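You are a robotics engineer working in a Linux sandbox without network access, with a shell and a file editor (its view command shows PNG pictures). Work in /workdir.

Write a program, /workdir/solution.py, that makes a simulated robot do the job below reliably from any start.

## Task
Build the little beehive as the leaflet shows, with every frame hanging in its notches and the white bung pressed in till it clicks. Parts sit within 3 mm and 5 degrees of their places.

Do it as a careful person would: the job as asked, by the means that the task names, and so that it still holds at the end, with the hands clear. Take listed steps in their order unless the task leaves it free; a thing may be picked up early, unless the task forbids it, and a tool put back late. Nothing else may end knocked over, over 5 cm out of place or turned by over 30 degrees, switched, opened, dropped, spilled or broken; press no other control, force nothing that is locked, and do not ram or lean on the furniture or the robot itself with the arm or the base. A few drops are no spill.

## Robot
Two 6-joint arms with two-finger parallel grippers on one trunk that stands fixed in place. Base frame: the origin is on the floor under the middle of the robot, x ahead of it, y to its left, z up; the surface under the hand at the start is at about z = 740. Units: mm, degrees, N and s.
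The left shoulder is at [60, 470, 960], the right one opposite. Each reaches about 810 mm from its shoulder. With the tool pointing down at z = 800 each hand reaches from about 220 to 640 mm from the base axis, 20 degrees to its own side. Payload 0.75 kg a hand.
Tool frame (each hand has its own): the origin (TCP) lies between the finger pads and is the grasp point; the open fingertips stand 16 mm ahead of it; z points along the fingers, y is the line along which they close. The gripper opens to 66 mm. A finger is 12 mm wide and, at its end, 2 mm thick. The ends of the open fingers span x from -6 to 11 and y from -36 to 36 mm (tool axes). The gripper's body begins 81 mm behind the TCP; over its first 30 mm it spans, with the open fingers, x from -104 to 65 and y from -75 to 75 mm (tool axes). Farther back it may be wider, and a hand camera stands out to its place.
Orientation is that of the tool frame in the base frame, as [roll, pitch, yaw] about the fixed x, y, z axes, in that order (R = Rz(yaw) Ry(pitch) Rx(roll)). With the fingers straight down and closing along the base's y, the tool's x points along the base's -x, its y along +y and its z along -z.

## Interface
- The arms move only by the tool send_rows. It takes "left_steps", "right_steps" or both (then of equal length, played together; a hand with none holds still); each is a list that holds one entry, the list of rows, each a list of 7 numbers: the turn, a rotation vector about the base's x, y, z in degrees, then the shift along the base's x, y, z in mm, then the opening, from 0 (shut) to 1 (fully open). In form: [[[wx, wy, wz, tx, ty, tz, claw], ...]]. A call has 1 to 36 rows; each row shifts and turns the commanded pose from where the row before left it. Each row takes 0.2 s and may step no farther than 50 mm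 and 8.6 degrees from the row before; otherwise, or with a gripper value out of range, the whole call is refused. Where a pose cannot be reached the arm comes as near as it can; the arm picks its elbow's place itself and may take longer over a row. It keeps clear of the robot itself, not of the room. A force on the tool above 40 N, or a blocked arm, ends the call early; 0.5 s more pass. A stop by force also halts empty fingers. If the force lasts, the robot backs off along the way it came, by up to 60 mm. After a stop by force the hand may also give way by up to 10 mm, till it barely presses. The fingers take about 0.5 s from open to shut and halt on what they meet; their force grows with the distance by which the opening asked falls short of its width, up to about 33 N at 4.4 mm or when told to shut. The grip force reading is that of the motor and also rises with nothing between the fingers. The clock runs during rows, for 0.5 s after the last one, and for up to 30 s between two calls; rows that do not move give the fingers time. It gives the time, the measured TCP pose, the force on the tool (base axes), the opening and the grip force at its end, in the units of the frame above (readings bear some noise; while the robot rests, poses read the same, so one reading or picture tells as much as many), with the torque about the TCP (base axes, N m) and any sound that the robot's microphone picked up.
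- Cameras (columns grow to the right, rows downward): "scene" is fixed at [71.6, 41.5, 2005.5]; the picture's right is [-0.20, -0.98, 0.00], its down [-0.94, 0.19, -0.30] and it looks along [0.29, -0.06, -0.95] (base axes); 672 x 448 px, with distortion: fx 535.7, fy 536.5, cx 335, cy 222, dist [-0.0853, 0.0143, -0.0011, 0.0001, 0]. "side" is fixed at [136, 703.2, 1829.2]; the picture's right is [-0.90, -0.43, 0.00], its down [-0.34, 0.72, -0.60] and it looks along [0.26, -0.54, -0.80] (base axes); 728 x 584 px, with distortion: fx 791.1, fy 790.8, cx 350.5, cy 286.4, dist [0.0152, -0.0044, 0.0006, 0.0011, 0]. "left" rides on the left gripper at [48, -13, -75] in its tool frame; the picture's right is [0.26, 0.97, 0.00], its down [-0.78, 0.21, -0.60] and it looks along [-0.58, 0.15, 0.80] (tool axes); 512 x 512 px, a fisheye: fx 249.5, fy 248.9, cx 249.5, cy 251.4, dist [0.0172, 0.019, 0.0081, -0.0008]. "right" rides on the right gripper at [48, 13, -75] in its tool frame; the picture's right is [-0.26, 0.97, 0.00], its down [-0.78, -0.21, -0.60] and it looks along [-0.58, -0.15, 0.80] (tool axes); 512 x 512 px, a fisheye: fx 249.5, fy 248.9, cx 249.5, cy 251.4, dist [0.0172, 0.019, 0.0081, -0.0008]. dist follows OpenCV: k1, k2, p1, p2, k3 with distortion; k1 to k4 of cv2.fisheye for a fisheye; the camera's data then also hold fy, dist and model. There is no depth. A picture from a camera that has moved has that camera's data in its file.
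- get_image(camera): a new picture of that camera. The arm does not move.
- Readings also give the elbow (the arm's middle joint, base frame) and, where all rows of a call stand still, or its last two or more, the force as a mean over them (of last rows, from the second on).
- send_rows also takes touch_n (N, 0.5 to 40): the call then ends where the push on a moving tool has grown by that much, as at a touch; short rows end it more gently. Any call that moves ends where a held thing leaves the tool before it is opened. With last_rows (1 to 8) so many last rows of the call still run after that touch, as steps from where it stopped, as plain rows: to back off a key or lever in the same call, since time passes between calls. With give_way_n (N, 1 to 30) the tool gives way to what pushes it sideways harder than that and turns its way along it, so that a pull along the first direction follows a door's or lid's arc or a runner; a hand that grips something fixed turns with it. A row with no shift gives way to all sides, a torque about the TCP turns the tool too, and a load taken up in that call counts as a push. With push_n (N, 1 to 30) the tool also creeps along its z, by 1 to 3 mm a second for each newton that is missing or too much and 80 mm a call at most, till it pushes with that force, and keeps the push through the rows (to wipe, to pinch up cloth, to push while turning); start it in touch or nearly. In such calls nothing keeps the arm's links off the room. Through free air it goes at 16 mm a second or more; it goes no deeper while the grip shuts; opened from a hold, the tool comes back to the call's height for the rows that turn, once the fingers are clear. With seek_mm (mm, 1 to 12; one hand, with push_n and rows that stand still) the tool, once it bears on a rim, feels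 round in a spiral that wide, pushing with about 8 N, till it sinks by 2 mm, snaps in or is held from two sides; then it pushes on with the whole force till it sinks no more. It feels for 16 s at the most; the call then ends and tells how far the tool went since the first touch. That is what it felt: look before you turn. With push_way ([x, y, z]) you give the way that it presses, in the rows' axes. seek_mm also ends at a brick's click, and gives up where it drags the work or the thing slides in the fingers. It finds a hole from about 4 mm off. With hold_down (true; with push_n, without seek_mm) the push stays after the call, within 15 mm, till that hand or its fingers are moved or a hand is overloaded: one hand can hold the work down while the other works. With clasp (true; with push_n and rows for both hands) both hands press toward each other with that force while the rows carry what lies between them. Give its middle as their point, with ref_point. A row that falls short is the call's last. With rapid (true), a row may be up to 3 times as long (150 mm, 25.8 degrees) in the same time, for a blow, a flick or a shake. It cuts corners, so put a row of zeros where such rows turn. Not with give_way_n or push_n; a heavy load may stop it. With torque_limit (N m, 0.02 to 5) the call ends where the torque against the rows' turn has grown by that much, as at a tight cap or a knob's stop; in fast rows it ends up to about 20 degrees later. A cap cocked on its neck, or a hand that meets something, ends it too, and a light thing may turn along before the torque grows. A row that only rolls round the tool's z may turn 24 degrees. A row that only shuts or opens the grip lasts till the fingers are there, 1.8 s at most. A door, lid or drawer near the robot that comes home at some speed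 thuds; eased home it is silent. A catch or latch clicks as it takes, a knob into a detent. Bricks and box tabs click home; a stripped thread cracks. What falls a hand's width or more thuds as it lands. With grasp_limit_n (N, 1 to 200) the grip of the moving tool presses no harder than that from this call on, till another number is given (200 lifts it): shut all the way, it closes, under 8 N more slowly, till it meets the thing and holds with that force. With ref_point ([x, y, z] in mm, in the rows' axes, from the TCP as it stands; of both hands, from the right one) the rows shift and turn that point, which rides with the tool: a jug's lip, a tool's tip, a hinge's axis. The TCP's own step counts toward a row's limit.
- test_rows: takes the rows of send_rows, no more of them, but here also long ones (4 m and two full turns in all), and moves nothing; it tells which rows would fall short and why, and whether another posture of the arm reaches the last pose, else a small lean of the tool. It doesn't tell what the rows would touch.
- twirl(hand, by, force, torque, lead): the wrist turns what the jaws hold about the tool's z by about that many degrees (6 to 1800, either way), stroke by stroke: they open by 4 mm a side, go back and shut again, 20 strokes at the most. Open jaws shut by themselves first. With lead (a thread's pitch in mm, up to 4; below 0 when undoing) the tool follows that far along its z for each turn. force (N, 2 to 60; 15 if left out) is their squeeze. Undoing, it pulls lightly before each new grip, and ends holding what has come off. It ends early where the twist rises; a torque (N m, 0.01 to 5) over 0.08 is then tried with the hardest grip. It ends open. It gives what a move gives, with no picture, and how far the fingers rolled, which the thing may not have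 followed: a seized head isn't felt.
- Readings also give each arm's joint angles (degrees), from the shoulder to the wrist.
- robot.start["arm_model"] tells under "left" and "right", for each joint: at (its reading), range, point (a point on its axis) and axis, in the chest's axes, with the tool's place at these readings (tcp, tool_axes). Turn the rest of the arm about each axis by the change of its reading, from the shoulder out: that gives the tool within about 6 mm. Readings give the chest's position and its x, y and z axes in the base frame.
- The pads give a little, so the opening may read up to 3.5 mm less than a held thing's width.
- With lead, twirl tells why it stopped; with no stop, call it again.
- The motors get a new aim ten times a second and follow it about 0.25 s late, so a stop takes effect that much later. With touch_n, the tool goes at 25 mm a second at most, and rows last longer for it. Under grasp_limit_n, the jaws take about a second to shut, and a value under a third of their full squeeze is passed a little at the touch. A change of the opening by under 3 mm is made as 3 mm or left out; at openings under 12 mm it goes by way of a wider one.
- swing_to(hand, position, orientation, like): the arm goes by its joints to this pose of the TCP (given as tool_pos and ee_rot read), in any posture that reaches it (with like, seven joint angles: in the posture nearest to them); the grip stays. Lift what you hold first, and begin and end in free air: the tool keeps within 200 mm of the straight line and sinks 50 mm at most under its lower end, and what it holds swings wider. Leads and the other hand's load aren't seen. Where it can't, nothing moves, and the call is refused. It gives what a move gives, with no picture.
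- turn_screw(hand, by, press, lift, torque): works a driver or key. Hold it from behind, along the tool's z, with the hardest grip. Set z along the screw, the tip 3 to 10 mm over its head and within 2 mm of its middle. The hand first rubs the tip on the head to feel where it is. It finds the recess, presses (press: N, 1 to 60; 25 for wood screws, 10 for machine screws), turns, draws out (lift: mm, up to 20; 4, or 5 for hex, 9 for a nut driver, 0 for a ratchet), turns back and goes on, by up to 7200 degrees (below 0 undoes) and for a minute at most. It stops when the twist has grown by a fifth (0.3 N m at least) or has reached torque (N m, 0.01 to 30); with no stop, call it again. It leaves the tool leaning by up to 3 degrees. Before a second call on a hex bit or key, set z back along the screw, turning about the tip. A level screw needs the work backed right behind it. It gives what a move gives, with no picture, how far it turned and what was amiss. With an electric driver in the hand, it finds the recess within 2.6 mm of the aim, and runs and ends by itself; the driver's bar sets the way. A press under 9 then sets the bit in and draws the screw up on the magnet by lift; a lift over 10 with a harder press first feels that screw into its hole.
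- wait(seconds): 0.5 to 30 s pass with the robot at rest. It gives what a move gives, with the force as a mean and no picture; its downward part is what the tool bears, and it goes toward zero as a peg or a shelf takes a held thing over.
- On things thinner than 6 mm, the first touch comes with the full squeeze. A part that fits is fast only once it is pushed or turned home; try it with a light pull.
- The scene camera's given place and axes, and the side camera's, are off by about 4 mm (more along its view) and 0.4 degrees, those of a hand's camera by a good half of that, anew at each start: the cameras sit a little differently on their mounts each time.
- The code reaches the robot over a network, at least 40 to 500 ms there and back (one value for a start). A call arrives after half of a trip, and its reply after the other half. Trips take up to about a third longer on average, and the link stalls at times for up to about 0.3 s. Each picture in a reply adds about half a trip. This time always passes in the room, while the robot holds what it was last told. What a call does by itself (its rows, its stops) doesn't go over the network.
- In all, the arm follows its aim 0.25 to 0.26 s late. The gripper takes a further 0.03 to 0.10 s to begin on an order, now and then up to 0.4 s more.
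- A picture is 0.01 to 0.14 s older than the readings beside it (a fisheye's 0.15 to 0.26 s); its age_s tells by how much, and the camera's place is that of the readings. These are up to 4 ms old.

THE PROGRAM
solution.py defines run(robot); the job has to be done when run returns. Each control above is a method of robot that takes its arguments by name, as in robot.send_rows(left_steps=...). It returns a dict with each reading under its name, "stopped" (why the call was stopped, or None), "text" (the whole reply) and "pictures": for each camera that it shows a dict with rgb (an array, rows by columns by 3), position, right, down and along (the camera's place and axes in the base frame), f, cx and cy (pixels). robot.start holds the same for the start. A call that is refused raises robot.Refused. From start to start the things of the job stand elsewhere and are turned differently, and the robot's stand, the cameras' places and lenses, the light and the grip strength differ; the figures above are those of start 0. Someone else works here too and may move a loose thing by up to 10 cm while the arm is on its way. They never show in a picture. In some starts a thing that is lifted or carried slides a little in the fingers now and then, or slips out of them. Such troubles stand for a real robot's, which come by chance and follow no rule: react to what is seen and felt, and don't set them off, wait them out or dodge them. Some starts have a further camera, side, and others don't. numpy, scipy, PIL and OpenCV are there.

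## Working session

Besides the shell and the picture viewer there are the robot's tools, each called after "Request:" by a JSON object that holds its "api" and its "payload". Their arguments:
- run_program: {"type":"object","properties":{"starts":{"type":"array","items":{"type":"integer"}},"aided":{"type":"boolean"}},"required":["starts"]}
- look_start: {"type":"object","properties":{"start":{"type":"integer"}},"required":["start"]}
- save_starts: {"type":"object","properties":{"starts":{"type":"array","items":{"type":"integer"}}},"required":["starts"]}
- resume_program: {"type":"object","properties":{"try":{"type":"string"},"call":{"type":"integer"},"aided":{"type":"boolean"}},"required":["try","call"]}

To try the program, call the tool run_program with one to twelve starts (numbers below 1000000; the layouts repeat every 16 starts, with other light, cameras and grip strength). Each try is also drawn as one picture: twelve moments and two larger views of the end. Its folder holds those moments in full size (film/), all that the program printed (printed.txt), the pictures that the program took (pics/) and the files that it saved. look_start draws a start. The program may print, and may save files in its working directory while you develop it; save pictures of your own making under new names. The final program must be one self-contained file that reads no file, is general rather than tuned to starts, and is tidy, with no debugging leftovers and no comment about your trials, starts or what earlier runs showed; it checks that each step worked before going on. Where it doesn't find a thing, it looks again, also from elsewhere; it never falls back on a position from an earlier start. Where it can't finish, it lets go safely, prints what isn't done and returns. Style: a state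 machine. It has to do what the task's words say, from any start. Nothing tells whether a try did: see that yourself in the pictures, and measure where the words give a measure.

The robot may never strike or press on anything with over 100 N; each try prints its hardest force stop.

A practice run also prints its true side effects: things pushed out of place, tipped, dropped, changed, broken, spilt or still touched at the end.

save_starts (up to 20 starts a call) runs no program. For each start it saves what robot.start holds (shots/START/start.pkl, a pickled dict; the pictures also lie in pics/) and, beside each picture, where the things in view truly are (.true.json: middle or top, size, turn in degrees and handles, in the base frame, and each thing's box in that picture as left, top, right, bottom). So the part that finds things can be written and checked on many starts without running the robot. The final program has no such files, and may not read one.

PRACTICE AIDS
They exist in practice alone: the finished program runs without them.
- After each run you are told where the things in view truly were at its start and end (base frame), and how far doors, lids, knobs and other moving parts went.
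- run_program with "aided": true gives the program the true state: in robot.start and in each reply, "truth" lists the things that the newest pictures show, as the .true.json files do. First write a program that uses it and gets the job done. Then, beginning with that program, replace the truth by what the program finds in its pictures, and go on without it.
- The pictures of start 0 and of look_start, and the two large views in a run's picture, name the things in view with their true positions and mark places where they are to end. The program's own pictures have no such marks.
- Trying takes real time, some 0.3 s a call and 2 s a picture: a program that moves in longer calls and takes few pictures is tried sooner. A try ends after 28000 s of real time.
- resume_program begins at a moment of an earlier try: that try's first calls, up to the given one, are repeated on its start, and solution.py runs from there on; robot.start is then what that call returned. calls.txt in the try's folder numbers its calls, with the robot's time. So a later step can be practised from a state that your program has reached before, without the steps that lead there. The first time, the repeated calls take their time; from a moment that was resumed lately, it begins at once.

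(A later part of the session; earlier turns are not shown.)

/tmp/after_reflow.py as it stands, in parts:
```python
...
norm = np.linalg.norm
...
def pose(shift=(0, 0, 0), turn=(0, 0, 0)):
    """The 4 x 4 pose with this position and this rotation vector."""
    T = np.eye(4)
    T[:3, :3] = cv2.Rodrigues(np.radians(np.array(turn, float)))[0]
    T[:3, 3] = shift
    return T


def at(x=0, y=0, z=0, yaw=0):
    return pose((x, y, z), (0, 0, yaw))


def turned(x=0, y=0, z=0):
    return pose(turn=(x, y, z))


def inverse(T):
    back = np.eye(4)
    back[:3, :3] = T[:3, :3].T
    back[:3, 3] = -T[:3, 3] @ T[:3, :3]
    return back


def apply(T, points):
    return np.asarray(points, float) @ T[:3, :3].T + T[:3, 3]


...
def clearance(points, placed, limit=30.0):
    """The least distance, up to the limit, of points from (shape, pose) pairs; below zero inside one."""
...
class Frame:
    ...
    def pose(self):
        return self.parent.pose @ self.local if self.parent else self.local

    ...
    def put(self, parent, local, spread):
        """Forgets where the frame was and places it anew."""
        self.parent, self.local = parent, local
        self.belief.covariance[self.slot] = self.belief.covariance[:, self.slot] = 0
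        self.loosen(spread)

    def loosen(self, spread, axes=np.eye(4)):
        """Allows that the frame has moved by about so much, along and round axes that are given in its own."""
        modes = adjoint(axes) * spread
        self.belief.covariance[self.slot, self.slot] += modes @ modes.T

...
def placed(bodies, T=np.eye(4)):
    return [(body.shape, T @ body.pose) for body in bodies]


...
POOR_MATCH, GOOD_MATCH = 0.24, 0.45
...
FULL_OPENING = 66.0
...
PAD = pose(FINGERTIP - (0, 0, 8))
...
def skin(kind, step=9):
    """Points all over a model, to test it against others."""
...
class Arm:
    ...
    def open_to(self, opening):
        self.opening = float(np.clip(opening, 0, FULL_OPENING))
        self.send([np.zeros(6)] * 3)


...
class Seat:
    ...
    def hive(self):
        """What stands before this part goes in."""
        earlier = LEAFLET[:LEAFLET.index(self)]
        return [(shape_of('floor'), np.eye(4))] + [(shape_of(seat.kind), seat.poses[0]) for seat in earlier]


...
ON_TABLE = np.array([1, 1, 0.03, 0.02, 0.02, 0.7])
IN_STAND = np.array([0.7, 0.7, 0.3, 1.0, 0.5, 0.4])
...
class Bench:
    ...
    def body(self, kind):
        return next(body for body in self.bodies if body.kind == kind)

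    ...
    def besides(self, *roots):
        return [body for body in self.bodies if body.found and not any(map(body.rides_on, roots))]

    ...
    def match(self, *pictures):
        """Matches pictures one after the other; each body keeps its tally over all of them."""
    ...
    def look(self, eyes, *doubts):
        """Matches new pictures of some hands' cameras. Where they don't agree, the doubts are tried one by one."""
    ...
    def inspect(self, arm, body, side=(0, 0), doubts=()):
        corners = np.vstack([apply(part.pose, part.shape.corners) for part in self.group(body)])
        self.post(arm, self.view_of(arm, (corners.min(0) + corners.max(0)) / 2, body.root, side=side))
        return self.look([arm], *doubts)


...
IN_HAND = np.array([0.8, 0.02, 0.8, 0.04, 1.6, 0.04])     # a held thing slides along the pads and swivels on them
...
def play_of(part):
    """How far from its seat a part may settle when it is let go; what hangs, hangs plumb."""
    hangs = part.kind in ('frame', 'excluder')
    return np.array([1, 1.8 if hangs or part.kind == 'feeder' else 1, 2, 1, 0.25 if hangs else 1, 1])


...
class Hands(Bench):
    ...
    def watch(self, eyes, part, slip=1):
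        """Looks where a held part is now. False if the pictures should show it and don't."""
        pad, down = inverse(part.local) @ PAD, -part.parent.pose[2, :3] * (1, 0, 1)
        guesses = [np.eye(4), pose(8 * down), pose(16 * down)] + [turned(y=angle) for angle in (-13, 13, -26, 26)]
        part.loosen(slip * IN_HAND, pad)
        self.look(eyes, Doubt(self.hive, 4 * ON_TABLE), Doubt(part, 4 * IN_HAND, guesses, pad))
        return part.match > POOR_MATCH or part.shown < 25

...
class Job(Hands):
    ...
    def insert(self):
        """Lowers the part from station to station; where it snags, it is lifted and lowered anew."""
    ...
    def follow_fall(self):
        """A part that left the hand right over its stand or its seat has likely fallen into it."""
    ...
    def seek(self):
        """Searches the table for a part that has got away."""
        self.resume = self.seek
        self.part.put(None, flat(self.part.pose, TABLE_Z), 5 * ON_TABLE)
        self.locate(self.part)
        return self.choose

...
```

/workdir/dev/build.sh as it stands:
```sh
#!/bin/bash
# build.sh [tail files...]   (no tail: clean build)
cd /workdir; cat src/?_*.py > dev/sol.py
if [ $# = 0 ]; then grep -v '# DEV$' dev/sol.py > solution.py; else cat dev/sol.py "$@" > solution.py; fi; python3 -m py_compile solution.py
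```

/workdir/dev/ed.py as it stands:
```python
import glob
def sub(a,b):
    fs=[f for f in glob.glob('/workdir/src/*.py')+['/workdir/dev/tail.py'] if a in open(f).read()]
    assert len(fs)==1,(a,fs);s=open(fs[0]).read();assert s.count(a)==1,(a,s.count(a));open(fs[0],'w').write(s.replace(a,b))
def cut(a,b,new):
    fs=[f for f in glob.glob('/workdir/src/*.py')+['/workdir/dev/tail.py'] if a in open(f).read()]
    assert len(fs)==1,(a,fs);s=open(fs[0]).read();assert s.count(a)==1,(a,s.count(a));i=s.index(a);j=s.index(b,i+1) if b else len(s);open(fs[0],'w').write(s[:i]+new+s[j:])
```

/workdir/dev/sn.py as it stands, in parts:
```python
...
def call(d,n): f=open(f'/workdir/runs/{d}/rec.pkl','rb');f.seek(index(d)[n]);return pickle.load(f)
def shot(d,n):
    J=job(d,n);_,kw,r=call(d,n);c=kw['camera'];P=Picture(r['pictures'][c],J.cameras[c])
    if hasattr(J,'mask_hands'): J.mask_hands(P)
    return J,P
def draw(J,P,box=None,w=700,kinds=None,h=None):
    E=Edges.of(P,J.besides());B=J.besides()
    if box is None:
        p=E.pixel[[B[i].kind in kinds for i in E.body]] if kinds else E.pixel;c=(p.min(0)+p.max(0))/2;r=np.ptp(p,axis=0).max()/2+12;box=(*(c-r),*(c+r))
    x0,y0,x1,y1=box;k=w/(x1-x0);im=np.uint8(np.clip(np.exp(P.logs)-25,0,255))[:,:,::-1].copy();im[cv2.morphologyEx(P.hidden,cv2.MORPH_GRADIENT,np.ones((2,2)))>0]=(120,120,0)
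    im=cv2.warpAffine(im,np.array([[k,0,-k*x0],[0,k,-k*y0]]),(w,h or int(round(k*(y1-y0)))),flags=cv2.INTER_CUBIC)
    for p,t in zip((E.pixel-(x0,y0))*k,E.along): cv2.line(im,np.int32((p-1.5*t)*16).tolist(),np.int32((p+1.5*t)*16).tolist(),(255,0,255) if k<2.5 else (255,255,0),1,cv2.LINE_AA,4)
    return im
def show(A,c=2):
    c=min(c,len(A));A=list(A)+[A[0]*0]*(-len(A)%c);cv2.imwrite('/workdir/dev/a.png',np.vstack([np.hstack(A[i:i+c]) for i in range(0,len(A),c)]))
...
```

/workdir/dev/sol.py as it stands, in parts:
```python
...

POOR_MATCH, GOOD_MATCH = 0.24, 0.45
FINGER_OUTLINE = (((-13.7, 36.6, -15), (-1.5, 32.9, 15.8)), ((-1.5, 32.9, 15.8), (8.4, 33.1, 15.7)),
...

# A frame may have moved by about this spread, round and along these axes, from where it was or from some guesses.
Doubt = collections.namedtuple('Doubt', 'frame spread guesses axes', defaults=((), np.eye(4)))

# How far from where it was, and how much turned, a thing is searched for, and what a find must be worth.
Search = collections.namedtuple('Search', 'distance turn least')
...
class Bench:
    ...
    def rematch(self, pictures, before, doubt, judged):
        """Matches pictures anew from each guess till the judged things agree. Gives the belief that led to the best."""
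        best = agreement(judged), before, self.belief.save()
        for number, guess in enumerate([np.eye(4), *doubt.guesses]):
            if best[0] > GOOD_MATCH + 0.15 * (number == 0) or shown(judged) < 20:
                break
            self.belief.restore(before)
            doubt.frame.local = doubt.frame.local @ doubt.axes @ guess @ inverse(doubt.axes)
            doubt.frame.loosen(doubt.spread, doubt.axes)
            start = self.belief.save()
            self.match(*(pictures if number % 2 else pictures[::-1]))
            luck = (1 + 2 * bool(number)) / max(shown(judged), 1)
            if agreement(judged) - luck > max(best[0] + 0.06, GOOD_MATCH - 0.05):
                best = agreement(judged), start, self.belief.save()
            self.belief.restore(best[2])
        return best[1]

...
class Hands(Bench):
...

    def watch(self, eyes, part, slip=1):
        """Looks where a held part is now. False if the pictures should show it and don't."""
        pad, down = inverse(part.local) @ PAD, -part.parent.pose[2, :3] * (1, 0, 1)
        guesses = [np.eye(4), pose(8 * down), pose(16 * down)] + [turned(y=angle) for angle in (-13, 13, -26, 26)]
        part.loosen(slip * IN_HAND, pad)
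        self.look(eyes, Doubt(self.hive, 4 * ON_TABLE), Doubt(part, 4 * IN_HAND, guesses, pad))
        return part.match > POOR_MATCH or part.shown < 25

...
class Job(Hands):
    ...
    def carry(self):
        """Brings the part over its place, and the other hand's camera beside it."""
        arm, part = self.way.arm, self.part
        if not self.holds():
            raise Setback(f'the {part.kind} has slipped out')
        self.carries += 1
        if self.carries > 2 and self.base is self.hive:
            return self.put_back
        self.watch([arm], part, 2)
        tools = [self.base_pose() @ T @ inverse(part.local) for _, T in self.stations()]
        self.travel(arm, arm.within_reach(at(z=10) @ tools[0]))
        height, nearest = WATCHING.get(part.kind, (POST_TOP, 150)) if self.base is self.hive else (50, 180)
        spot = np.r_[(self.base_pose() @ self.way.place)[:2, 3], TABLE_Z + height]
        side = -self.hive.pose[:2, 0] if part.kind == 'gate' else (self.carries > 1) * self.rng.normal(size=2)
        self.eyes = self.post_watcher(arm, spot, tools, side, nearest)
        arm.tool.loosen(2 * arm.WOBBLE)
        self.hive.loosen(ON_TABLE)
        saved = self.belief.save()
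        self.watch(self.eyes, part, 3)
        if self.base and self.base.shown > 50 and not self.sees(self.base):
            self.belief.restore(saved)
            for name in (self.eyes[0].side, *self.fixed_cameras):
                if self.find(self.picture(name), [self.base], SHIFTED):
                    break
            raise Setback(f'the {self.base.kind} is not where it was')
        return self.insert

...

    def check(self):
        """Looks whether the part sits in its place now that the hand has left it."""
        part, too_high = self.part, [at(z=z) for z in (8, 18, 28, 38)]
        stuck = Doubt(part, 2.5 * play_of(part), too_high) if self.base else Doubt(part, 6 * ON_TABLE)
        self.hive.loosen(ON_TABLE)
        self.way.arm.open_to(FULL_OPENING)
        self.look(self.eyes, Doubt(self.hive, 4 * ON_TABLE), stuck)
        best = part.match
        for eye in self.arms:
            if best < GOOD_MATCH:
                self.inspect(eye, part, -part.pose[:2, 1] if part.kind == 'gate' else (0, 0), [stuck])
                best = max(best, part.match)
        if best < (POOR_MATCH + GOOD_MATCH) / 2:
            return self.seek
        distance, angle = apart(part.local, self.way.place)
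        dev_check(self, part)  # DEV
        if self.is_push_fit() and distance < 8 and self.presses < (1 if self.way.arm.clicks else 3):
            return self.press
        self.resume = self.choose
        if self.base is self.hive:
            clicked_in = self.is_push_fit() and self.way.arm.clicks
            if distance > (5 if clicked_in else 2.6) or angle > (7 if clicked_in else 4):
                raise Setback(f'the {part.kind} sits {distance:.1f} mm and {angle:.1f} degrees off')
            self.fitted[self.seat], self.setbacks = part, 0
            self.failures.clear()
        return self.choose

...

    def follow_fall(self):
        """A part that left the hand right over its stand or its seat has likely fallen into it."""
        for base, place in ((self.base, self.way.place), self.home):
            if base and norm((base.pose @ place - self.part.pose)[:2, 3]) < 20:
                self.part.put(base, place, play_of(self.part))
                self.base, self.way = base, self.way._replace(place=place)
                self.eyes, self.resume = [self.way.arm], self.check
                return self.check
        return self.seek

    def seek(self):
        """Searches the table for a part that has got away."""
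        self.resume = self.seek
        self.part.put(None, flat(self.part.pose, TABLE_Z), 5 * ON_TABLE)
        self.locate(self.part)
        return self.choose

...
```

```bash
cd /workdir/dev; ./lg '034*' | cut -c1-700; a=$(grep -m1 TROUBLE ../runs/034_start208/log.txt | cut -d' ' -f1); ./lg 034_start208 $((a-22)) $((a+24)) all | cut -c1-170
```

```text
034_start208: 17:SLIDE_H 40:SET_ASI 40:bunL20x2 74:SLIDE_H 93:sidL40x9 157:sidL50 <171 left arm  7 (left hand): held thing left tool; comma> 179:sidL60 <214 side wall does not go in>x13 <285 side wall does not go in> 290:PUT_BAC <292 left hand finds no free way>x8 <366 side wall does not go in>x12 <459 side wall does not go in>x17 <545 side wall does not go in>x14 <614 side wall does not go in>x20 <714 side wall does not go in>x20 <801 side wall does not go in>x12 <855 side wall does not go in>x15 <924 side wall does not go in> 929:FINISH END 935 t1636 cpu266
034_start209: 19:SLIDE_H 42:sidL50x7 95:sidL40/x8 146:SLIDE_H 169:endL40x9 230:SLIDE_H 248:entL30x8 302:gatL40x9 357:feeR20x6 407:excL40x4 449:fraL30x4 486:fraL30x5 529:fraL20x5 573:fraL20x4 610:croR40x6 661:bunR20x5 736:DRAW_NE 763:rooR40x5 802:FINISH END 804 t1250 cpu84
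034_start210: 21:SET_ASI 21:feeR20x2 52:SLIDE_H 72:sidL50x11 139:SLIDE_H 161:sidL40x9 222:SLIDE_H 246:endR50/x7 302:entL40x7 353:gatL30x9 410:feeR20x5 453:SLIDE_H 471:SLIDE_H 495:excL40x4 535:fraL40x4 572:fraL40x5 610:fraL30x5 656:fraL30x5 708:croR30x6 764:bunR50x4 842:DRAW_NE 867:rooR30x6 912:FINISH END 914 t1514 cpu130
034_start211: 20:sidL60x7 69:SLIDE_H 91:sidL20x14 161:endL40x8 218:entL20x8 270:gatL20x8 314:feeR10x5 361:excL30x5 410:fraL30x5 457:fraL20x4 499:fraL20x4 539:fraL20x5 574:croR20 <582 crown board is not where it was> 593:croR10 <606 right arm  4 (right hand): held thing left tool; com> 614:croR20x6 665:bunR10x4 731:rooR20x5 779:FINISH END 781 t1404 cpu80
034_start212: 3BADFIND:cradle 17:SLIDE_H 37:sidL40x8 87:SLIDE_H 106:sidL20x8 145:endL40x7 197:entL20x8 253:gatL20x9 311:feeR20x6 362:excL30x4 401:fraL20x4 440:fraL20x4 482:fraL20x4 517:fraL20x4 552:croR20x5 598:bunL50x5 681:rooR20x4 721:FINISH END 723 t1331 cpu78
034_start213: 19:sidL50x8 75:SLIDE_H 99:sidL40x9 156:SLIDE_H 180:endL40x9 236:SLIDE_H 255:entL20x9 318:gatL30x8 369:feeR10x5 415:excL40x4 463:fraL30x5 507:fraL30x6 567:fraL20x5 613:fraL20x5 661:croR20x9 728:bunR10x4 790:rooR50x5 843:FINISH END 845 t1295 cpu84
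034_start214: 17:SLIDE_H 43:sidL40x8 92:SLIDE_H 112:sidL30x8 163:endL30x8 219:entL20x7 269:gatL20x8 321:feeR20x8 387:excL20x4 427:fraL10x4 465:fraL10x17 530:fraL10x4 562:fraL10x4 602:croR30 <610 crown board is not where it was> 621:croR30x6 668:bunR20x3 740:rooR30x5 780:FINISH END 782 t1236 cpu86
034_start215: 19:SLIDE_H 48:SET_ASI 48:feeR10x2 78:SLIDE_H 99:sidL40x11 174:sidL40/x10 241:SLIDE_H 263:SLIDE_H 289:endL40x9 354:SLIDE_H 370:SLIDE_H 397:entL30x11 458:gatL30x8 506:feeR30x5 551:SLIDE_H 572:excL60x4 612:fraL40x7 663:fraL40x5 703:fraL40x5 747:fraL40x4 808:croR20 <812 crown board is not where it was> 819:croR20x5 867:bunL50x4 965:DRAW_NE 988:rooR20x4 1025:FINISH END 1027 t2001 cpu122
034_start220: 17:SET_ASI 17:feeR10x2 43:SLIDE_H 61:sidL60x7 108:sidL50/x8 167:SLIDE_H 193:endL40x8 244:SLIDE_H 269:entL50x7 320:gatL30x8 376:SLIDE_H 399:feeR10x6 446:excL50x4 487:fraL40x5 535:fraL40x4 576:fraL40x4 619:fraL50x5 670:croR20x5 720:bunR20x5 795:rooR20x4 831:FINISH END 833 t1394 cpu180
034_start221: 19:SLIDE_H 46:sidL40x7 89:sidL10x7 136:endL60x7 182:entL10x7 237:gatL20x8 288:feeR20x5 341:excL30x5 389:fraL20x5 438:fraL20x4 480:fraL10x4 512:fraL10x6 558:croR30x5 608:bunR60x3 678:DRAW_NE 700:rooR40x6 750:FINISH END 752 t1198 cpu80
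034_start222: 21:SLIDE_H 49:sidL30x7 93:SET_ASI 93:bunR10x2 122:SLIDE_H 148:SLIDE_H 172:sidL30x8 223:endL40x9 284:SLIDE_H 314:entL20x9 373:gatL20x9 429:feeR20x5 474:excL40x4 512:fraL30x8 573:fraL20x5 620:fraL20x5 667:fraL20x4 704:croR30x7 754:bunR20x4 823:rooR40 <828 roof is not where it was> 839:rooR40x10 902:FINISH END 904 t1402 cpu93
034_start223: 17:SLIDE_H 44:sidL30x7 102:sidL40/x7 155:endL20x7 208:SLIDE_H 238:entL30x10 302BADFIND:feeder 302:gatL20x8 342:feeR40x5 392:SLIDE_H 414:excL30x6 459:fraL30x4 497:fraL20x6 551:fraL20x4 590:fraL10x5 638:croR20x5 682:bunL30x3 758:rooR20x4 797:FINISH END 799 t1456 cpu104
150 look right.8 left.7 lea.5 roo.6 rac.9 sid.8 sid.8 end1.0 cra.7 exc.7 flo.8 blo.6
150 z30 [1.0 .4 1.4 .2 -.2 -.0] hand [-.1 .5 -.2] Fz 1.1 T-B [-.7 .4 -.4] tilt 0
150 == release side wall
153 == check side wall
156 look right.8 left.8 lea.7 roo.7 rac.8 sid.9 sid.8 end.8 ent.9 cra.7 fra.6 fra.9 fra.9 exc.7 flo.9 blo.6
156 CHECK side wall [-.6 .4 -.1 .2 -.3 -.1] T-B [-1.2 .3 .1] tilt 0
156 == choose side wall
157 look scene.8 lea.9 roo.5 rac.8 sid.9 end.9 ent.9 cra.8 fra.9 fra1.0 fra1.0 fra1.0 exc.6 cro1.0 fee.7 flo.8 blo1.0 gat.8 bun1.0
157 plan 15 [534.4 -34.0 -28.2] end->(524,-94,54) fra->(514,-54,24)
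157 == take side wall left grip [-39.8 .0 89.2] tilt 50 lean 0 slide 30.0 cost 1.2
159 look left.7 lea.6 roo.7 rac.8 sid.5 sid.9 end.5 ent.9 cra.6 exc.7 fee.7 flo.6 blo.7
164 look left.7 lea.3 rac.8 sid.4 sid.9 end.6 ent.9 fee.6 flo.5
167 look left.8 rac.8 sid.6 sid1.0 end.7 ent.9 fee.9 flo.5
168 == carry side wall
169 look left.7 rac.8 sid.7 sid1.0 end.6 ent.9 fee.7 flo.5
171 >> {'stopped': 'stopped in row 7 (left hand): the held thing left the tool; the commanded pose is now the measured one', 'stopped in row 7 (left hand)': 'the held thi
171 TROUBLE the left arm stopped: stopped in row 7 (left hand): the held thing left the tool; the commanded pose is now the measured one
171 == recover side wall
176 == follow_fall side wall
176 == check side wall
178 look left.7 lea.8 roo.7 rac.8 sid.8 sid.5 end.9 cro.7 fee.7 flo.7 blo.9
178 CHECK side wall [-.0 .4 .1 -.3 -.1 .2] T-B [-22.1 26.9 -.0] tilt 0
178 == choose side wall
179 look scene.8 lea1.0 roo.6 rac.8 sid.9 sid.5 end.9 ent.8 cra.8 fra1.0 fra1.0 fra1.0 fra1.0 exc.7 cro1.0 fee.8 flo.8 blo.9 gat.7
179 plan 15 [534.1 -34.1 -28.1] end->(524,-94,54) fra->(514,-54,24)
179 == take side wall left grip [-41.9 .0 89.6] tilt 60 lean 0 slide 40.0 cost 1.6
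181 look left.7 lea.6 rac.8 sid.6 sid.7 end.6 ent.9 cra.8 exc.9 fee.8 flo.6
189 look left.7 lea.1 rac.7 sid.8 sid.5 end.8 ent.9 fee1.0 flo.4
194 look left.7 rac.7 sid.6 sid.5 end.8 ent.9 fee1.0 flo.5
```

```bash
cd /workdir/dev; export OMP_NUM_THREADS=1 OPENBLAS_NUM_THREADS=1; ./lg 034_start208 195 300 all | cut -c1-150 | head -50; cat > /tmp/t3.py <<'EOF'
import sys;sys.path.insert(0,'/workdir/dev')
from sn import *
d='034_start208';A=[]
for n in (178,181,189,194):
    J,P=shot(d,n);J.match(P);A.append(draw(J,P,box=(0,0,512,512),w=640))
    print(n,[ (t['centre'],t['yaw'],t['tilt']) for t in call(d,n)[2].get('truth',[]) if 'side wall' in t['name'] or 'slotted' in t['name']],apply(J.part.pose,(0,0,50)))
show(A)
EOF
python3 /tmp/t3.py
```

```text
196 == carry side wall
197 look left.8 lea.0 rac.8 sid.8 sid.6 end.7 ent.9 fee1.0 flo.5
202 look right.7 left.6 lea.3 roo1.0 sid.6 sid.2 cra.6 fra.2 exc.4 flo.7 blo.8 gat1.0
202 == insert side wall
205 look right.7 left.4 lea.4 sid.7 sid.2 cra.6 fra.2 exc.4 flo.7 blo.8 gat1.0
208 look right.6 left.2 lea.3 sid.1 sid.1 cra.6 fra.3 exc.4 flo.6 blo.8 gat1.0
211 look right.7 left.2 lea.3 sid.5 sid.1 cra.7 fra.2 exc.4 flo.6 blo.8 gat1.0
214 look right.6 left.6 lea.3 roo1.0 sid.1 sid.1 cra.7 fra.2 exc.3 flo.6 blo.8 gat1.0
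214 TROUBLE the side wall does not go in
214 == recover side wall
219 == carry side wall
220 look left.6 lea.2 sid.0 sid.5 flo.7
225 look right.7 left.3 lea.5 roo.8 rac.9 sid.4 sid.3 end.7 ent.7 cra.7 fra.8 fra.7 exc.8 cro.7 fee.6 flo.7
225 == insert side wall
228 look right.7 left.1 lea.4 roo.8 rac.8 sid.4 sid.2 end.7 ent.7 cra.6 fra.9 fra.7 exc.8 cro.7 fee.6 flo.6
228 z140 [2.0 -2.2 8.5 .3 -.9 -.4] hand [-.1 3.7 18.1] Fz 7.2 T-B [-32.2 -.5 -2.4] tilt 13
231 look right.7 left.5 lea.4 roo.8 rac.9 sid.3 sid.3 end.7 ent.7 cra.7 fra.8 fra.7 exc.8 cro.7 fee.7 flo.7
231 z140 [2.2 -2.0 8.1 -.4 -.9 -.0] hand [.5 3.6 17.9] Fz 5.0 T-B [-32.0 .1 -2.0] tilt 13
234 look right.7 left.5 lea.4 roo.8 rac.8 sid.4 sid.4 end.7 ent.7 cra.6 fra.8 fra.7 exc.8 cro.7 fee.7 flo.7
234 z140 [2.1 -1.9 7.9 -.3 -1.0 -.1] hand [.8 3.6 17.8] Fz 3.0 T-B [-31.8 .0 -1.8] tilt 13
237 look right.7 left.5 lea.4 roo.8 rac.9 sid.4 sid.4 end.7 ent.7 cra.7 fra.8 fra.7 exc.8 cro.7 fee.7 flo.7
237 z140 [2.3 -1.5 7.4 -.3 -1.0 .0] hand [1.2 3.7 17.7] Fz 4.4 T-B [-32.0 -.3 -1.3] tilt 12
240 look right.7 left.5 lea.5 roo.8 rac.8 sid.4 sid.4 end.7 ent.7 cra.6 fra.8 fra.7 exc.8 cro.7 fee.7 flo.7
240 z140 [2.5 -2.0 7.0 -.2 -.9 -.0] hand [1.4 3.7 17.8] Fz 4.8 T-B [-31.9 -.3 -1.0] tilt 12
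243 look right.7 left.5 lea.4 roo.8 rac.8 sid.4 sid.4 end.7 ent.7 cra.7 fra.8 fra.6 exc.8 cro.7 fee.7 flo.7
243 z140 [2.3 -2.4 6.9 -.2 -1.0 -.2] hand [1.6 3.8 17.6] Fz 5.5 T-B [-32.4 -.4 -.9] tilt 12
249 look right.7 left.7 lea.5 roo.8 rac.8 sid.3 sid.4 end.7 ent.7 cra.7 fra.9 fra.7 exc.8 cro.7 fee.7 flo.7
249 z140 [.5 -1.1 4.3 -.6 .2 .0] hand [1.7 3.8 17.8] Fz 6.4 T-B [-32.0 .2 -.2] tilt 11
255 look right.7 left.7 lea.5 roo.8 rac.8 sid.4 sid.4 end.7 ent.7 cra.6 fra.9 fra.6 exc.8 cro.7 fee.7 flo.7
255 z140 [.4 -.7 5.0 -.2 -.1 .1] hand [1.6 3.7 17.9] Fz 8.1 T-B [-32.4 -.3 .1] tilt 12
261 look right.7 left.3 lea.5 roo.8 rac.8 sid.4 sid.3 end.7 ent.7 cra.7 fra.9 fra.7 exc.8 cro.7 fee.7 flo.7
261 z140 [.6 -.8 5.9 .0 -.5 -.1] hand [1.6 3.7 17.8] Fz 9.9 T-B [-32.4 .1 -.8] tilt 12
267 look right.7 left.7 lea.4 roo.8 rac.8 sid.4 sid.4 end.7 ent.7 cra.6 fra.9 fra.7 exc.8 cro.7 fee.7 flo.7
267 z140 [.6 .3 4.9 -.3 -.1 .4] hand [1.6 3.7 17.8] Fz 10.4 T-B [-32.4 .0 -.8] tilt 12
273 look right.7 left.3 lea.5 roo.8 rac.8 sid.4 sid.3 end.7 ent.7 cra.6 fra.8 fra.7 exc.8 cro.7 fee.7 flo.6
273 z140 [1.1 -2.2 5.7 -.1 -.4 -.4] hand [1.6 3.7 17.8] Fz 14.1 T-B [-33.8 .8 -.6] tilt 12
279 look right.7 left.7 lea.5 roo.8 rac.8 sid.4 sid.4 end.7 ent.7 cra.6 fra.9 fra.6 exc.8 cro.7 fee.7 flo.7
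279 z140 [1.4 -1.2 5.4 .2 -.4 -.2] hand [1.5 3.8 17.7] Fz 11.9 T-B [-33.8 .7 -.3] tilt 12
285 look right.7 left.4 lea.5 roo.8 rac.9 sid.4 sid.3 end.7 ent.7 cra.6 fra.8 fra.6 exc.8 cro.7 fee.6 flo.7
285 z140 [.9 .7 5.0 -.1 -.1 .3] hand [1.5 3.8 17.7] Fz 12.5 T-B [-33.3 -.1 -.9] tilt 12
285 TROUBLE the side wall does not go in
285 == recover side wall
290 == carry side wall
290 == put_back side wall
290 == carry side wall
291 look left.8 lea.3 roo.9 sid.1 sid.6 flo.8
292 TROUBLE the left hand finds no free way
292 == recover side wall
294 == carry side wall
295 look left.7 lea.4 roo.9 sid.0 sid.6 flo.8
178 [([575.0, 8.0, 802.0], -28.0, 0), ([621.0, 235.0, 798.0], -84.0, 0), ([572.0, 195.0, 750.0], -85.0, 0)] [628.6 205.0 798.0]
181 [([575.0, 8.0, 802.0], -28.0, 0), ([621.0, 235.0, 798.0], -84.0, 0), ([572.0, 195.0, 750.0], -85.0, 0)] [628.9 205.0 797.0]
189 [([575.0, 8.0, 802.0], -28.0, 0), ([623.0, 235.0, 798.0], -84.0, 2), ([572.0, 195.0, 750.0], -85.0, 0)] [628.6 204.7 797.0]
194 [([575.0, 8.0, 802.0], -28.0, 0), ([619.0, 235.0, 798.0], -84.0, 0), ([572.0, 195.0, 750.0], -84.0, 0)] [627.1 204.6 796.7]
```

View /workdir/dev/a.png

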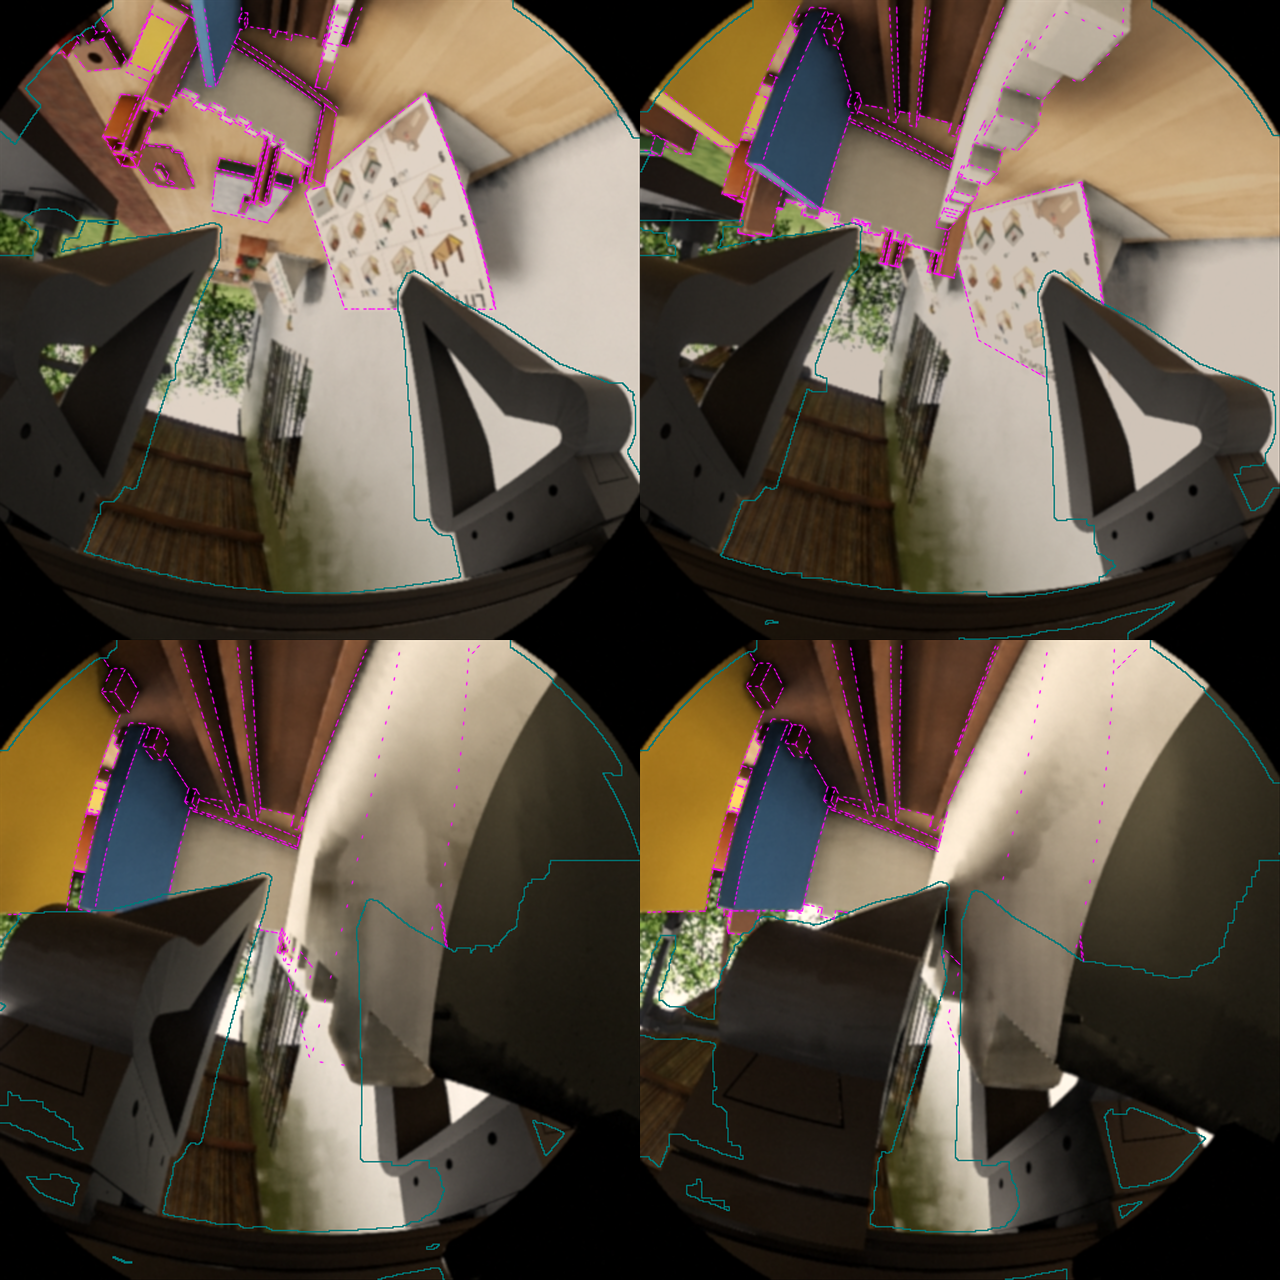

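```bash
cd /workdir/runs; for f in $(grep -l 'left the tool' */printed.txt); do d=$(dirname $f); if [ -f $d/log.txt ]; then echo "$d $(grep -E '== |TROUBLE' $d/log.txt | grep -B1 'TROUBLE.*left the tool' | grep -v TROUBLE | grep -v '^--' | cut -d' ' -f1,4-6 | tr '\n' ';') chaos=$(grep -c -i chaos $d/solution.py) $(tail -1 $f | cut -c1-30)"; else echo $d nolog; fi; done; ls | wc -l; cd ../dev; export OMP_NUM_THREADS=1 OPENBLAS_NUM_THREADS=1; cat > /tmp/t4.py <<'EOF'
import sys;sys.path.insert(0,'/workdir/dev')
from sn import *
for d,ns,h,nm in (('034_start208',range(166,179),'left','side wall'),('034_start211',range(601,614),'right','crown')):
  for n in ns:
    k,kw,r=call(d,n)
    print(n,k,len(kw.get(h+'_steps',[[]])[0]),r.get('time'),r.get(h+'_tool_pos'),r.get(h+'_gripper_width'),r.get('heard'),[(t['centre'],t['yaw'],t['tilt']) for t in r.get('truth',[]) if nm in t['name']][-1:])
EOF
python3 /tmp/t4.py
```

```text
011_start1 18 slide_hive side wall; chaos=0 Setback: the floor has moved
013_start48 181 slide_hive end wall; chaos=0 Setback: the left hand finds n
017_start75 180 slide_hive end wall; chaos=0 The hive is built.
022_start147  chaos=2 The hive is built.
022_start148  chaos=2 The hive is built.
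022_start150  chaos=2 The hive is built.
022_start152  chaos=2 Not fitted: frame, frame, fram
022_start154  chaos=2 The hive is built.
022_start155 167 slide_hive end wall; chaos=2 Not fitted: feeder, excluder, 
028_start197 80 slide_hive side wall;449 take excluder left; chaos=0 The hive is built.
034_start208 168 carry side wall; chaos=0 Not fitted: side wall, end wal
034_start211 604 carry crown board; chaos=0 The hive is built.
115
166 send_rows 3 335.3 [616.6, 235.9, 830.2] 9.1 None [([624.0, 200.0, 798.0], -85.0, 0)]
167 get_image 0 None None None None [([624.0, 200.0, 798.0], -85.0, 0)]
168 send_rows 9 338.3 [616.9, 235.9, 853.2] 9.1 None [([625.0, 201.0, 821.0], -85.0, 0)]
169 get_image 0 None None None None [([625.0, 201.0, 821.0], -85.0, 0)]
170 send_rows 0 346.3 [616.9, 235.9, 853.2] 9.1 None [([625.0, 201.0, 821.0], -85.0, 0)]
171 send_rows 33 349.0 [620.7, 235.6, 985.4] 0.0 None [([621.0, 235.0, 798.0], -84.0, 0)]
172 send_rows 3 350.4 [620.7, 235.6, 985.4] 0.0 None [([621.0, 235.0, 798.0], -84.0, 0)]
173 send_rows 2 351.5 [621.2, 235.5, 987.4] 0.0 None [([621.0, 235.0, 798.0], -84.0, 0)]
174 send_rows 3 353.0 [621.7, 235.0, 988.3] 17.1 None [([621.0, 235.0, 798.0], -84.0, 0)]
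175 send_rows 10 356.1 [622.0, 234.8, 1054.1] 17.1 None [([621.0, 235.0, 798.0], -84.0, 0)]
176 swing_to 0 357.1 [622.8, 234.8, 1049.3] 17.1 None [([621.0, 235.0, 798.0], -84.0, 0)]
177 send_rows 3 358.8 [622.8, 234.8, 1049.1] 66.1 None [([621.0, 235.0, 798.0], -84.0, 0)]
178 get_image 0 None None None None [([621.0, 235.0, 798.0], -84.0, 0)]
601 send_rows 1 1087.6 [306.2, -498.2, 766.2] 40.1 None [([305.0, -499.0, 751.0], -83.0, 0)]
602 send_rows 3 1089.2 [306.4, -498.3, 766.1] 15.2 None [([305.0, -499.0, 751.0], -83.0, 0)]
603 get_image 0 None None None None [([305.0, -499.0, 751.0], -83.0, 0)]
604 send_rows 8 1092.0 [307.1, -498.0, 787.7] 15.2 None [([306.0, -499.0, 772.0], -83.0, 0)]
605 get_image 0 None None None None [([306.0, -499.0, 772.0], -83.0, 0)]
606 send_rows 36 1094.7 [307.2, -496.5, 828.9] 0.0 None [([305.0, -499.0, 751.0], -84.0, 0)]
607 send_rows 3 1096.1 [307.2, -496.5, 828.9] 0.0 None [([305.0, -499.0, 751.0], -84.0, 0)]
608 send_rows 1 1097.0 [307.0, -496.6, 828.8] 0.0 None [([305.0, -499.0, 751.0], -84.0, 0)]
609 send_rows 3 1098.6 [307.1, -496.0, 829.0] 16.9 None [([305.0, -499.0, 751.0], -84.0, 0)]
610 send_rows 10 1101.4 [308.5, -495.8, 877.2] 16.9 None [([305.0, -499.0, 751.0], -84.0, 0)]
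611 swing_to 0 1102.4 [308.5, -495.8, 877.4] 16.9 None [([305.0, -499.0, 751.0], -84.0, 0)]
612 send_rows 16 1106.4 [283.6, -594.5, 914.9] 65.7 None [([305.0, -499.0, 751.0], -84.0, 0)]
613 get_image 0 None None None None [([305.0, -499.0, 751.0], -84.0, 0)]
```

```bash
cd /workdir/dev; cat > /tmp/e4.py <<'EOF'
import sys; sys.path.insert(0,'/workdir/dev')
from ed import *
cut('''# A frame may have moved by about''','''# How far from where it was''','''# A frame may have moved by about this spread, round and along these axes, from where it was or from some guesses;
# they are tried till the pictures agree well enough.
Doubt = collections.namedtuple('Doubt', 'frame spread guesses axes enough', defaults=((), np.eye(4), GOOD_MATCH))

''')
sub('''if best[0] > GOOD_MATCH + 0.15 * (number == 0)''','''if best[0] > doubt.enough + 0.15 * (number == 0)''')
sub('''POOR_MATCH, GOOD_MATCH = 0.24, 0.45''','''POOR_MATCH, GOOD_MATCH, SURE_MATCH = 0.24, 0.45, 0.85''')
cut('''    def watch(self, eyes, part, slip=1):''','''        return part.match > POOR_MATCH or''','''    def watch(self, eyes, part, slip=1, thorough=False):
        """Looks where a held part is now; if thorough, also far along its handle.
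        False if the pictures should show it and don't."""
        pad, down = inverse(part.local) @ PAD, -part.parent.pose[2, :3] * (1, 0, 1)
        swivels = [turned(y=angle) for angle in (0, -13, 13, -26, 26)]
        doubt = Doubt(part, 4 * IN_HAND, [swivels[0], pose(8 * down), pose(16 * down), *swivels[1:]], pad)
        if thorough:
            length, along = np.ptp(part.shape.bounds, axis=0)[:2].max(), np.cross(down, (0, 1, 0))
            shifts = [pose(shift * along) for shift in (-12, 12, -24, 24, -36, 36) if abs(shift) < length / 4]
            doubt = doubt._replace(guesses=doubt.guesses + [A @ B for B in swivels for A in shifts], enough=SURE_MATCH)
        part.loosen(slip * IN_HAND, pad)
        self.look(eyes, Doubt(self.hive, 4 * ON_TABLE), doubt)
''')
sub('''        self.watch(self.eyes, part, 3)
''','''        self.watch(self.eyes, part, 3, thorough=self.carries > 1)
''')
cut('''    def check(self):''','''        if best < (POOR_MATCH + GOOD_MATCH) / 2:''','''    def doubt_about(self, part):
        """Where else a part may be that has left the hand: caught too high in the hive, or farther along its stand."""
        if part.parent is None:
            return Doubt(part, 6 * ON_TABLE)
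        if part.parent is self.hive:
            return Doubt(part, 2.5 * play_of(part), [at(z=z) for z in (8, 18, 28, 38)])
        others = placed([body for body in self.besides(part) if body.parent is part.parent])
        shifts = [at(x) for x in sorted(range(-72, 73, 12), key=abs)]
        free = [T for T in shifts if clearance(apply(part.pose @ T, skin(part.kind)), others) > -1]
        return Doubt(part, 4 * IN_STAND, free, enough=SURE_MATCH)

    def check(self):
        """Looks whether the part sits in its place now that the hand has left it."""
        part = self.part
        self.hive.loosen(ON_TABLE)
        self.way.arm.open_to(FULL_OPENING)
        best = 0
        if self.base in (self.hive, None):
            self.look(self.eyes, Doubt(self.hive, 4 * ON_TABLE), self.doubt_about(part))
            best = part.match
        for eye in self.arms:
            if best < GOOD_MATCH:
                self.inspect(eye, part, -part.pose[:2, 1] if part.kind == 'gate' else (0, 0), [self.doubt_about(part)])
                best = max(best, part.match)
''')
cut('''    def follow_fall(self):''','''    def seek(self):''','''    def follow_fall(self):
        """A part that left the hand right over its seat is looked for there, and any other first in its stand."""
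        base, place = self.home
        if self.base and norm((self.base.pose @ self.way.place - self.part.pose)[:2, 3]) < 20:
            base, place = self.base, self.way.place
        if not base:
            return self.seek
        self.part.put(base, place, play_of(self.part))
        self.base, self.way = base, self.way._replace(place=place)
        self.eyes, self.resume = [self.way.arm], self.check
        return self.check

''')
EOF
python3 /tmp/e4.py; awk 'length>120 && !/# DEV$/ {print FILENAME":"FNR": "$0}' ../src/*.py; ./build.sh dev/tail.py; ./rs 034_start208/follow_fall0176; cat chaos.py
```

```text
# ---- self-made troubles, to exercise the recovery paths
STOP[0]=45;_state=dev_state;_steer=dev_steer;DONE=set();G=[None]
def shove(J,b):
    g=G[0]
    for i in range(300):
        T=at(*g.uniform(-75,75,2))@b.pose@at(yaw=g.uniform(-20,20))
        if norm((T-b.pose)[:2,3])>35 and TableMap(placed(J.besides(b,*(a.tool for a in J.arms))),J.table).room(np.array([[*apply(T,b.shape.bounds.mean(0))[:2],yaw_of(T)]]),np.ptp(b.shape.bounds,axis=0)[:2]/2)[0]>10:
            log('TROUBLE CHAOS shove',b.kind,(T-b.pose)[:2,3]);b.local=T;return
def drop(arm):
    log('TROUBLE CHAOS drop',arm.load.kind);arm.open_to(arm.width+6);arm.open_to(0)
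    if arm.width<1: arm.command_known=False;raise Setback('left the tool')
def once(key,p):
    if key in DONE: return False
    DONE.add(key);return G[0].random()<p
def dev_state(J,state):
    if G[0] is None: G[0]=np.random.default_rng(int(abs(J.robot.start['left_tool_pos'][0])*10))
    _state(J,state)
    if state.__name__=='take' and once(('t',J.part.kind),P_SHOVE): shove(J,J.part.root)
_carry=Job.carry
def carry(J):
    if once(('d',J.part.kind),P_DROP*(.3 if 'wall' in J.part.kind else 1)): drop(J.way.arm)
    if J.base is J.hive and once(('h',J.part.kind),P_HIVE): shove(J,J.hive)
    return _carry(J)
Job.carry=carry
def dev_steer(J,arm,goal):
    _steer(J,arm,goal)
    if 8<goal[2,3]-TABLE_Z-J.way.place[2,3]%TABLE_Z<60 and once(('s',J.part.kind),P_SEAT): drop(arm)
P_SHOVE,P_DROP,P_HIVE,P_SEAT=.25,.35,.12,.15
```

Request:
{"api": "resume_program", "payload": {"try": "034_start208", "call": 176, "aided": true}}

```text
start 208: the program ran to its end; ended at 440 s after 50 calls; force stops 0; side effects: none; picture: runs/035_start208/film.png
truly, at the start (base frame, mm): hive floor middle [544.0, -142.0, 809.0], turned -170.0 degrees; notched side wall middle [572.0, 195.0, 798.0], turned -84.0 degrees; notched side wall middle [624.0, 200.0, 798.0], turned -84.0 degrees; end wall middle [527.0, 123.0, 798.0], turned -84.0 degrees; entrance wall middle [510.0, 258.0, 798.0], turned -84.0 degrees; wax frame middle [383.0, 355.0, 808.0], turned -84.0 degrees; wax frame middle [387.0, 311.0, 808.0], turned -84.0 degrees; wax frame middle [391.0, 267.0, 808.0], turned -84.0 degrees; wax frame middle [396.0, 224.0, 808.0], turned -84.0 degrees; queen excluder middle [400.0, 180.0, 802.0], turned -84.0 degrees; candy feeder middle [353.0, -162.0,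 782.0], turned -1.0 degrees; entrance gate middle [317.0, 52.0, 770.0], turned -80.0 degrees; crown board middle [364.0, -383.0, 751.0], turned -86.0 degrees; hive roof middle [581.0, -421.0, 768.0], turned 85.0 degrees; feed hole bung middle [479.0, 6.0, 750.0], turned -103.0 degrees; frame cradle middle [391.0, 267.0, 791.0], turned -84.0 degrees
truly, at the end (base frame, mm): hive floor middle [528.0, -38.0, 809.0], turned -29.0 degrees; notched side wall middle [575.0, 7.0, 802.0], turned -28.0 degrees; notched side wall middle [515.0, -101.0, 802.0], turned -29.0 degrees; end wall middle [527.0, 123.0, 798.0], turned -85.0 degrees; entrance wall middle [510.0, 258.0, 798.0], turned -84.0 degrees; wax frame middle [383.0, 355.0, 808.0], turned -84.0 degrees; wax frame middle [387.0, 311.0, 808.0], turned -84.0 degrees; wax frame middle [391.0, 267.0, 808.0], turned -84.0 degrees; wax frame middle [396.0, 224.0, 808.0], turned -84.0 degrees; queen excluder middle [400.0, 180.0, 802.0], turned -84.0 degrees; candy feeder middle [353.0, -162.0, 782.0], turned -1.0 degrees; entrance gate middle [317.0, 52.0, 770.0], turned -80.0 degrees; crown board middle [364.0, -383.0, 751.0], turned -86.0 degrees; hive roof middle [581.0, -421.0, 768.0], turned 85.0 degrees; feed hole bung middle [510.0, 431.0, 750.0], turned -178.0 degrees; small parts block middle [332.0, 27.0, 753.0], turned -80.0 degrees
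Not fitted: end wall, entrance wall, gate, feeder, excluder, frame, frame, frame, frame, crown board, bung, roof
```

```bash
cd /workdir/dev; r=$(ls ../runs | tail -1); ./lg $r 170 185 all | cut -c1-150; ./gl 50; ./rs 034_start208/carry0219
```

```text
176 RESUMED 034_start208/follow_fall0176
176 == survey side wall
176 == follow_fall side wall
176 == check side wall
179 look left.7 lea.7 rac.8 sid.7 sid.9 end.6 ent.8 cra.6 exc.7 fee.7 flo.7 blo.8
179 CHECK side wall [-34.1 .0 -.2 .0 -.6 .1] T-B [-2.3 -2.1 .2] tilt 0
179 == choose side wall
180 look scene.8 lea1.0 roo.6 rac.9 sid.9 sid.8 end.9 ent.8 cra.8 fra1.0 fra1.0 fra1.0 fra1.0 exc.7 cro1.0 fee.8 flo.7 blo.9 gat.8
180 plan 15 [534.4 -34.3 -28.1] end->(524,-94,54) fra->(514,-54,24)
180 == take side wall left grip [-39.8 .0 89.2] tilt 50 lean 0 slide 30.0 cost 1.2
182 look left.7 lea.7 rac.8 sid.7 sid.9 end.7 ent.9 cra.6 fra.7 exc.9 fee.7 flo.6
185 look left.8 lea.3 rac.8 sid.6 sid.9 end.7 ent.9 flo.5
176 t0 == survey side wall 
176 t0 == check side wall 
179 t362 CHECK side wall [-34.1 0.0 -0.2 0.0 -0.6 0.1] T-B [-2.3 -2.1 0.2] tilt 0
179 t362 == choose side wall 
180 t362 == take side wall left grip [-39.8 0.0 89.2] tilt 50 lean 0 slide 30.0 cost 1.2
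190 t388 == carry side wall 
195 t401 == insert side wall 
199 t406 z140 miss [ 0.3 0.0 -0.4 -0.1 -0.2 -0.0] Fz -1.9 T-B [-0.0 -0.3 0.5] tilt 4
202 t409 z127 miss [ 0.2 0.5 -0.5 0.1 -0.2 -0.2] Fz 0.9 T-B [0.2 0.2 0.1] tilt 4
208 t418 z125 miss [ 0.8 -0.4 0.7 0.2 0.1 -0.0] Fz -1.2 T-B [ 0.3 0.2 -0.2] tilt 4
211 t421 z112 miss [-0.1 0.1 -0.3 0.0 -0.0 -0.0] Fz -0.6 T-B [-0.2 -0.4 -0.6] tilt 2
214 t424 z88 miss [-0.8 0.4 -0.5 0.1 0.2 0.2] Fz -0.1 T-B [ 0.7 0.8 -0.5] tilt 0
217 t428 z45 miss [-0.2 0.5 1.2 0.1 -0.3 0.2] Fz 0.4 T-B [ 0.5 0.7 -0.2] tilt 0
220 t431 z30 miss [-0.4 0.8 -0.5 0.2 -0.0 0.1] Fz 0.1 T-B [ 0.4 0.4 -0.5] tilt 0
220 t431 == release side wall 
223 t437 == check side wall 
226 t439 CHECK side wall [-0.1 0.7 0.1 0.3 -0.4 -0.2] T-B [-0.3 0.1 -0.1] tilt 0
226 t439 == choose side wall 
```

Request:
{"api": "resume_program", "payload": {"try": "034_start208", "call": 219, "aided": true}}

```text
start 208: the program ran to its end; ended at 1136 s after 467 calls; force stops 0; side effects: none; picture: runs/036_start208/film.png
truly, at the start (base frame, mm): hive floor middle [544.0, -142.0, 809.0], turned -170.0 degrees; notched side wall middle [572.0, 195.0, 798.0], turned -84.0 degrees; notched side wall middle [624.0, 200.0, 798.0], turned -84.0 degrees; end wall middle [527.0, 123.0, 798.0], turned -84.0 degrees; entrance wall middle [510.0, 258.0, 798.0], turned -84.0 degrees; wax frame middle [383.0, 355.0, 808.0], turned -84.0 degrees; wax frame middle [387.0, 311.0, 808.0], turned -84.0 degrees; wax frame middle [391.0, 267.0, 808.0], turned -84.0 degrees; wax frame middle [396.0, 224.0, 808.0], turned -84.0 degrees; queen excluder middle [400.0, 180.0, 802.0], turned -84.0 degrees; candy feeder middle [353.0, -162.0, 782.0], turned -1.0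 degrees; entrance gate middle [317.0, 52.0, 770.0], turned -80.0 degrees; crown board middle [364.0, -383.0, 751.0], turned -86.0 degrees; hive roof middle [581.0, -421.0, 768.0], turned 85.0 degrees; feed hole bung middle [479.0, 6.0, 750.0], turned -103.0 degrees; frame cradle middle [391.0, 267.0, 791.0], turned -84.0 degrees
truly, at the end (base frame, mm): hive floor middle [533.0, -47.0, 809.0], turned -33.0 degrees; notched side wall middle [583.0, -5.0, 802.0], turned -33.0 degrees; notched side wall middle [517.0, -110.0, 802.0], turned -33.0 degrees; end wall middle [530.0, 120.0, 798.0], turned -83.0 degrees; entrance wall middle [510.0, 254.0, 798.0], turned -83.0 degrees; wax frame middle [383.0, 355.0, 808.0], turned -84.0 degrees; wax frame middle [387.0, 311.0, 808.0], turned -84.0 degrees; wax frame middle [391.0, 267.0, 808.0], turned -84.0 degrees; wax frame middle [396.0, 224.0, 808.0], turned -84.0 degrees; queen excluder middle [400.0, 180.0, 802.0], turned -84.0 degrees; candy feeder middle [353.0, -162.0, 782.0], turned -1.0 degrees; entrance gate middle [317.0, 52.0, 770.0], turned -80.0 degrees; crown board middle [364.0, -383.0, 751.0], turned -86.0 degrees; hive roof middle [581.0, -421.0, 768.0], turned 85.0 degrees; feed hole bung middle [510.0, 431.0, 750.0], turned -178.0 degrees; small parts block middle [332.0, 27.0, 753.0], turned -80.0 degrees
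Setback: the side wall does not go in
Setback: the side wall does not go in
Setback: the side wall does not go in
Setback: the side wall does not go in
Not fitted: end wall, entrance wall, gate, feeder, excluder, frame, frame, frame, frame, crown board, bung, roof
```

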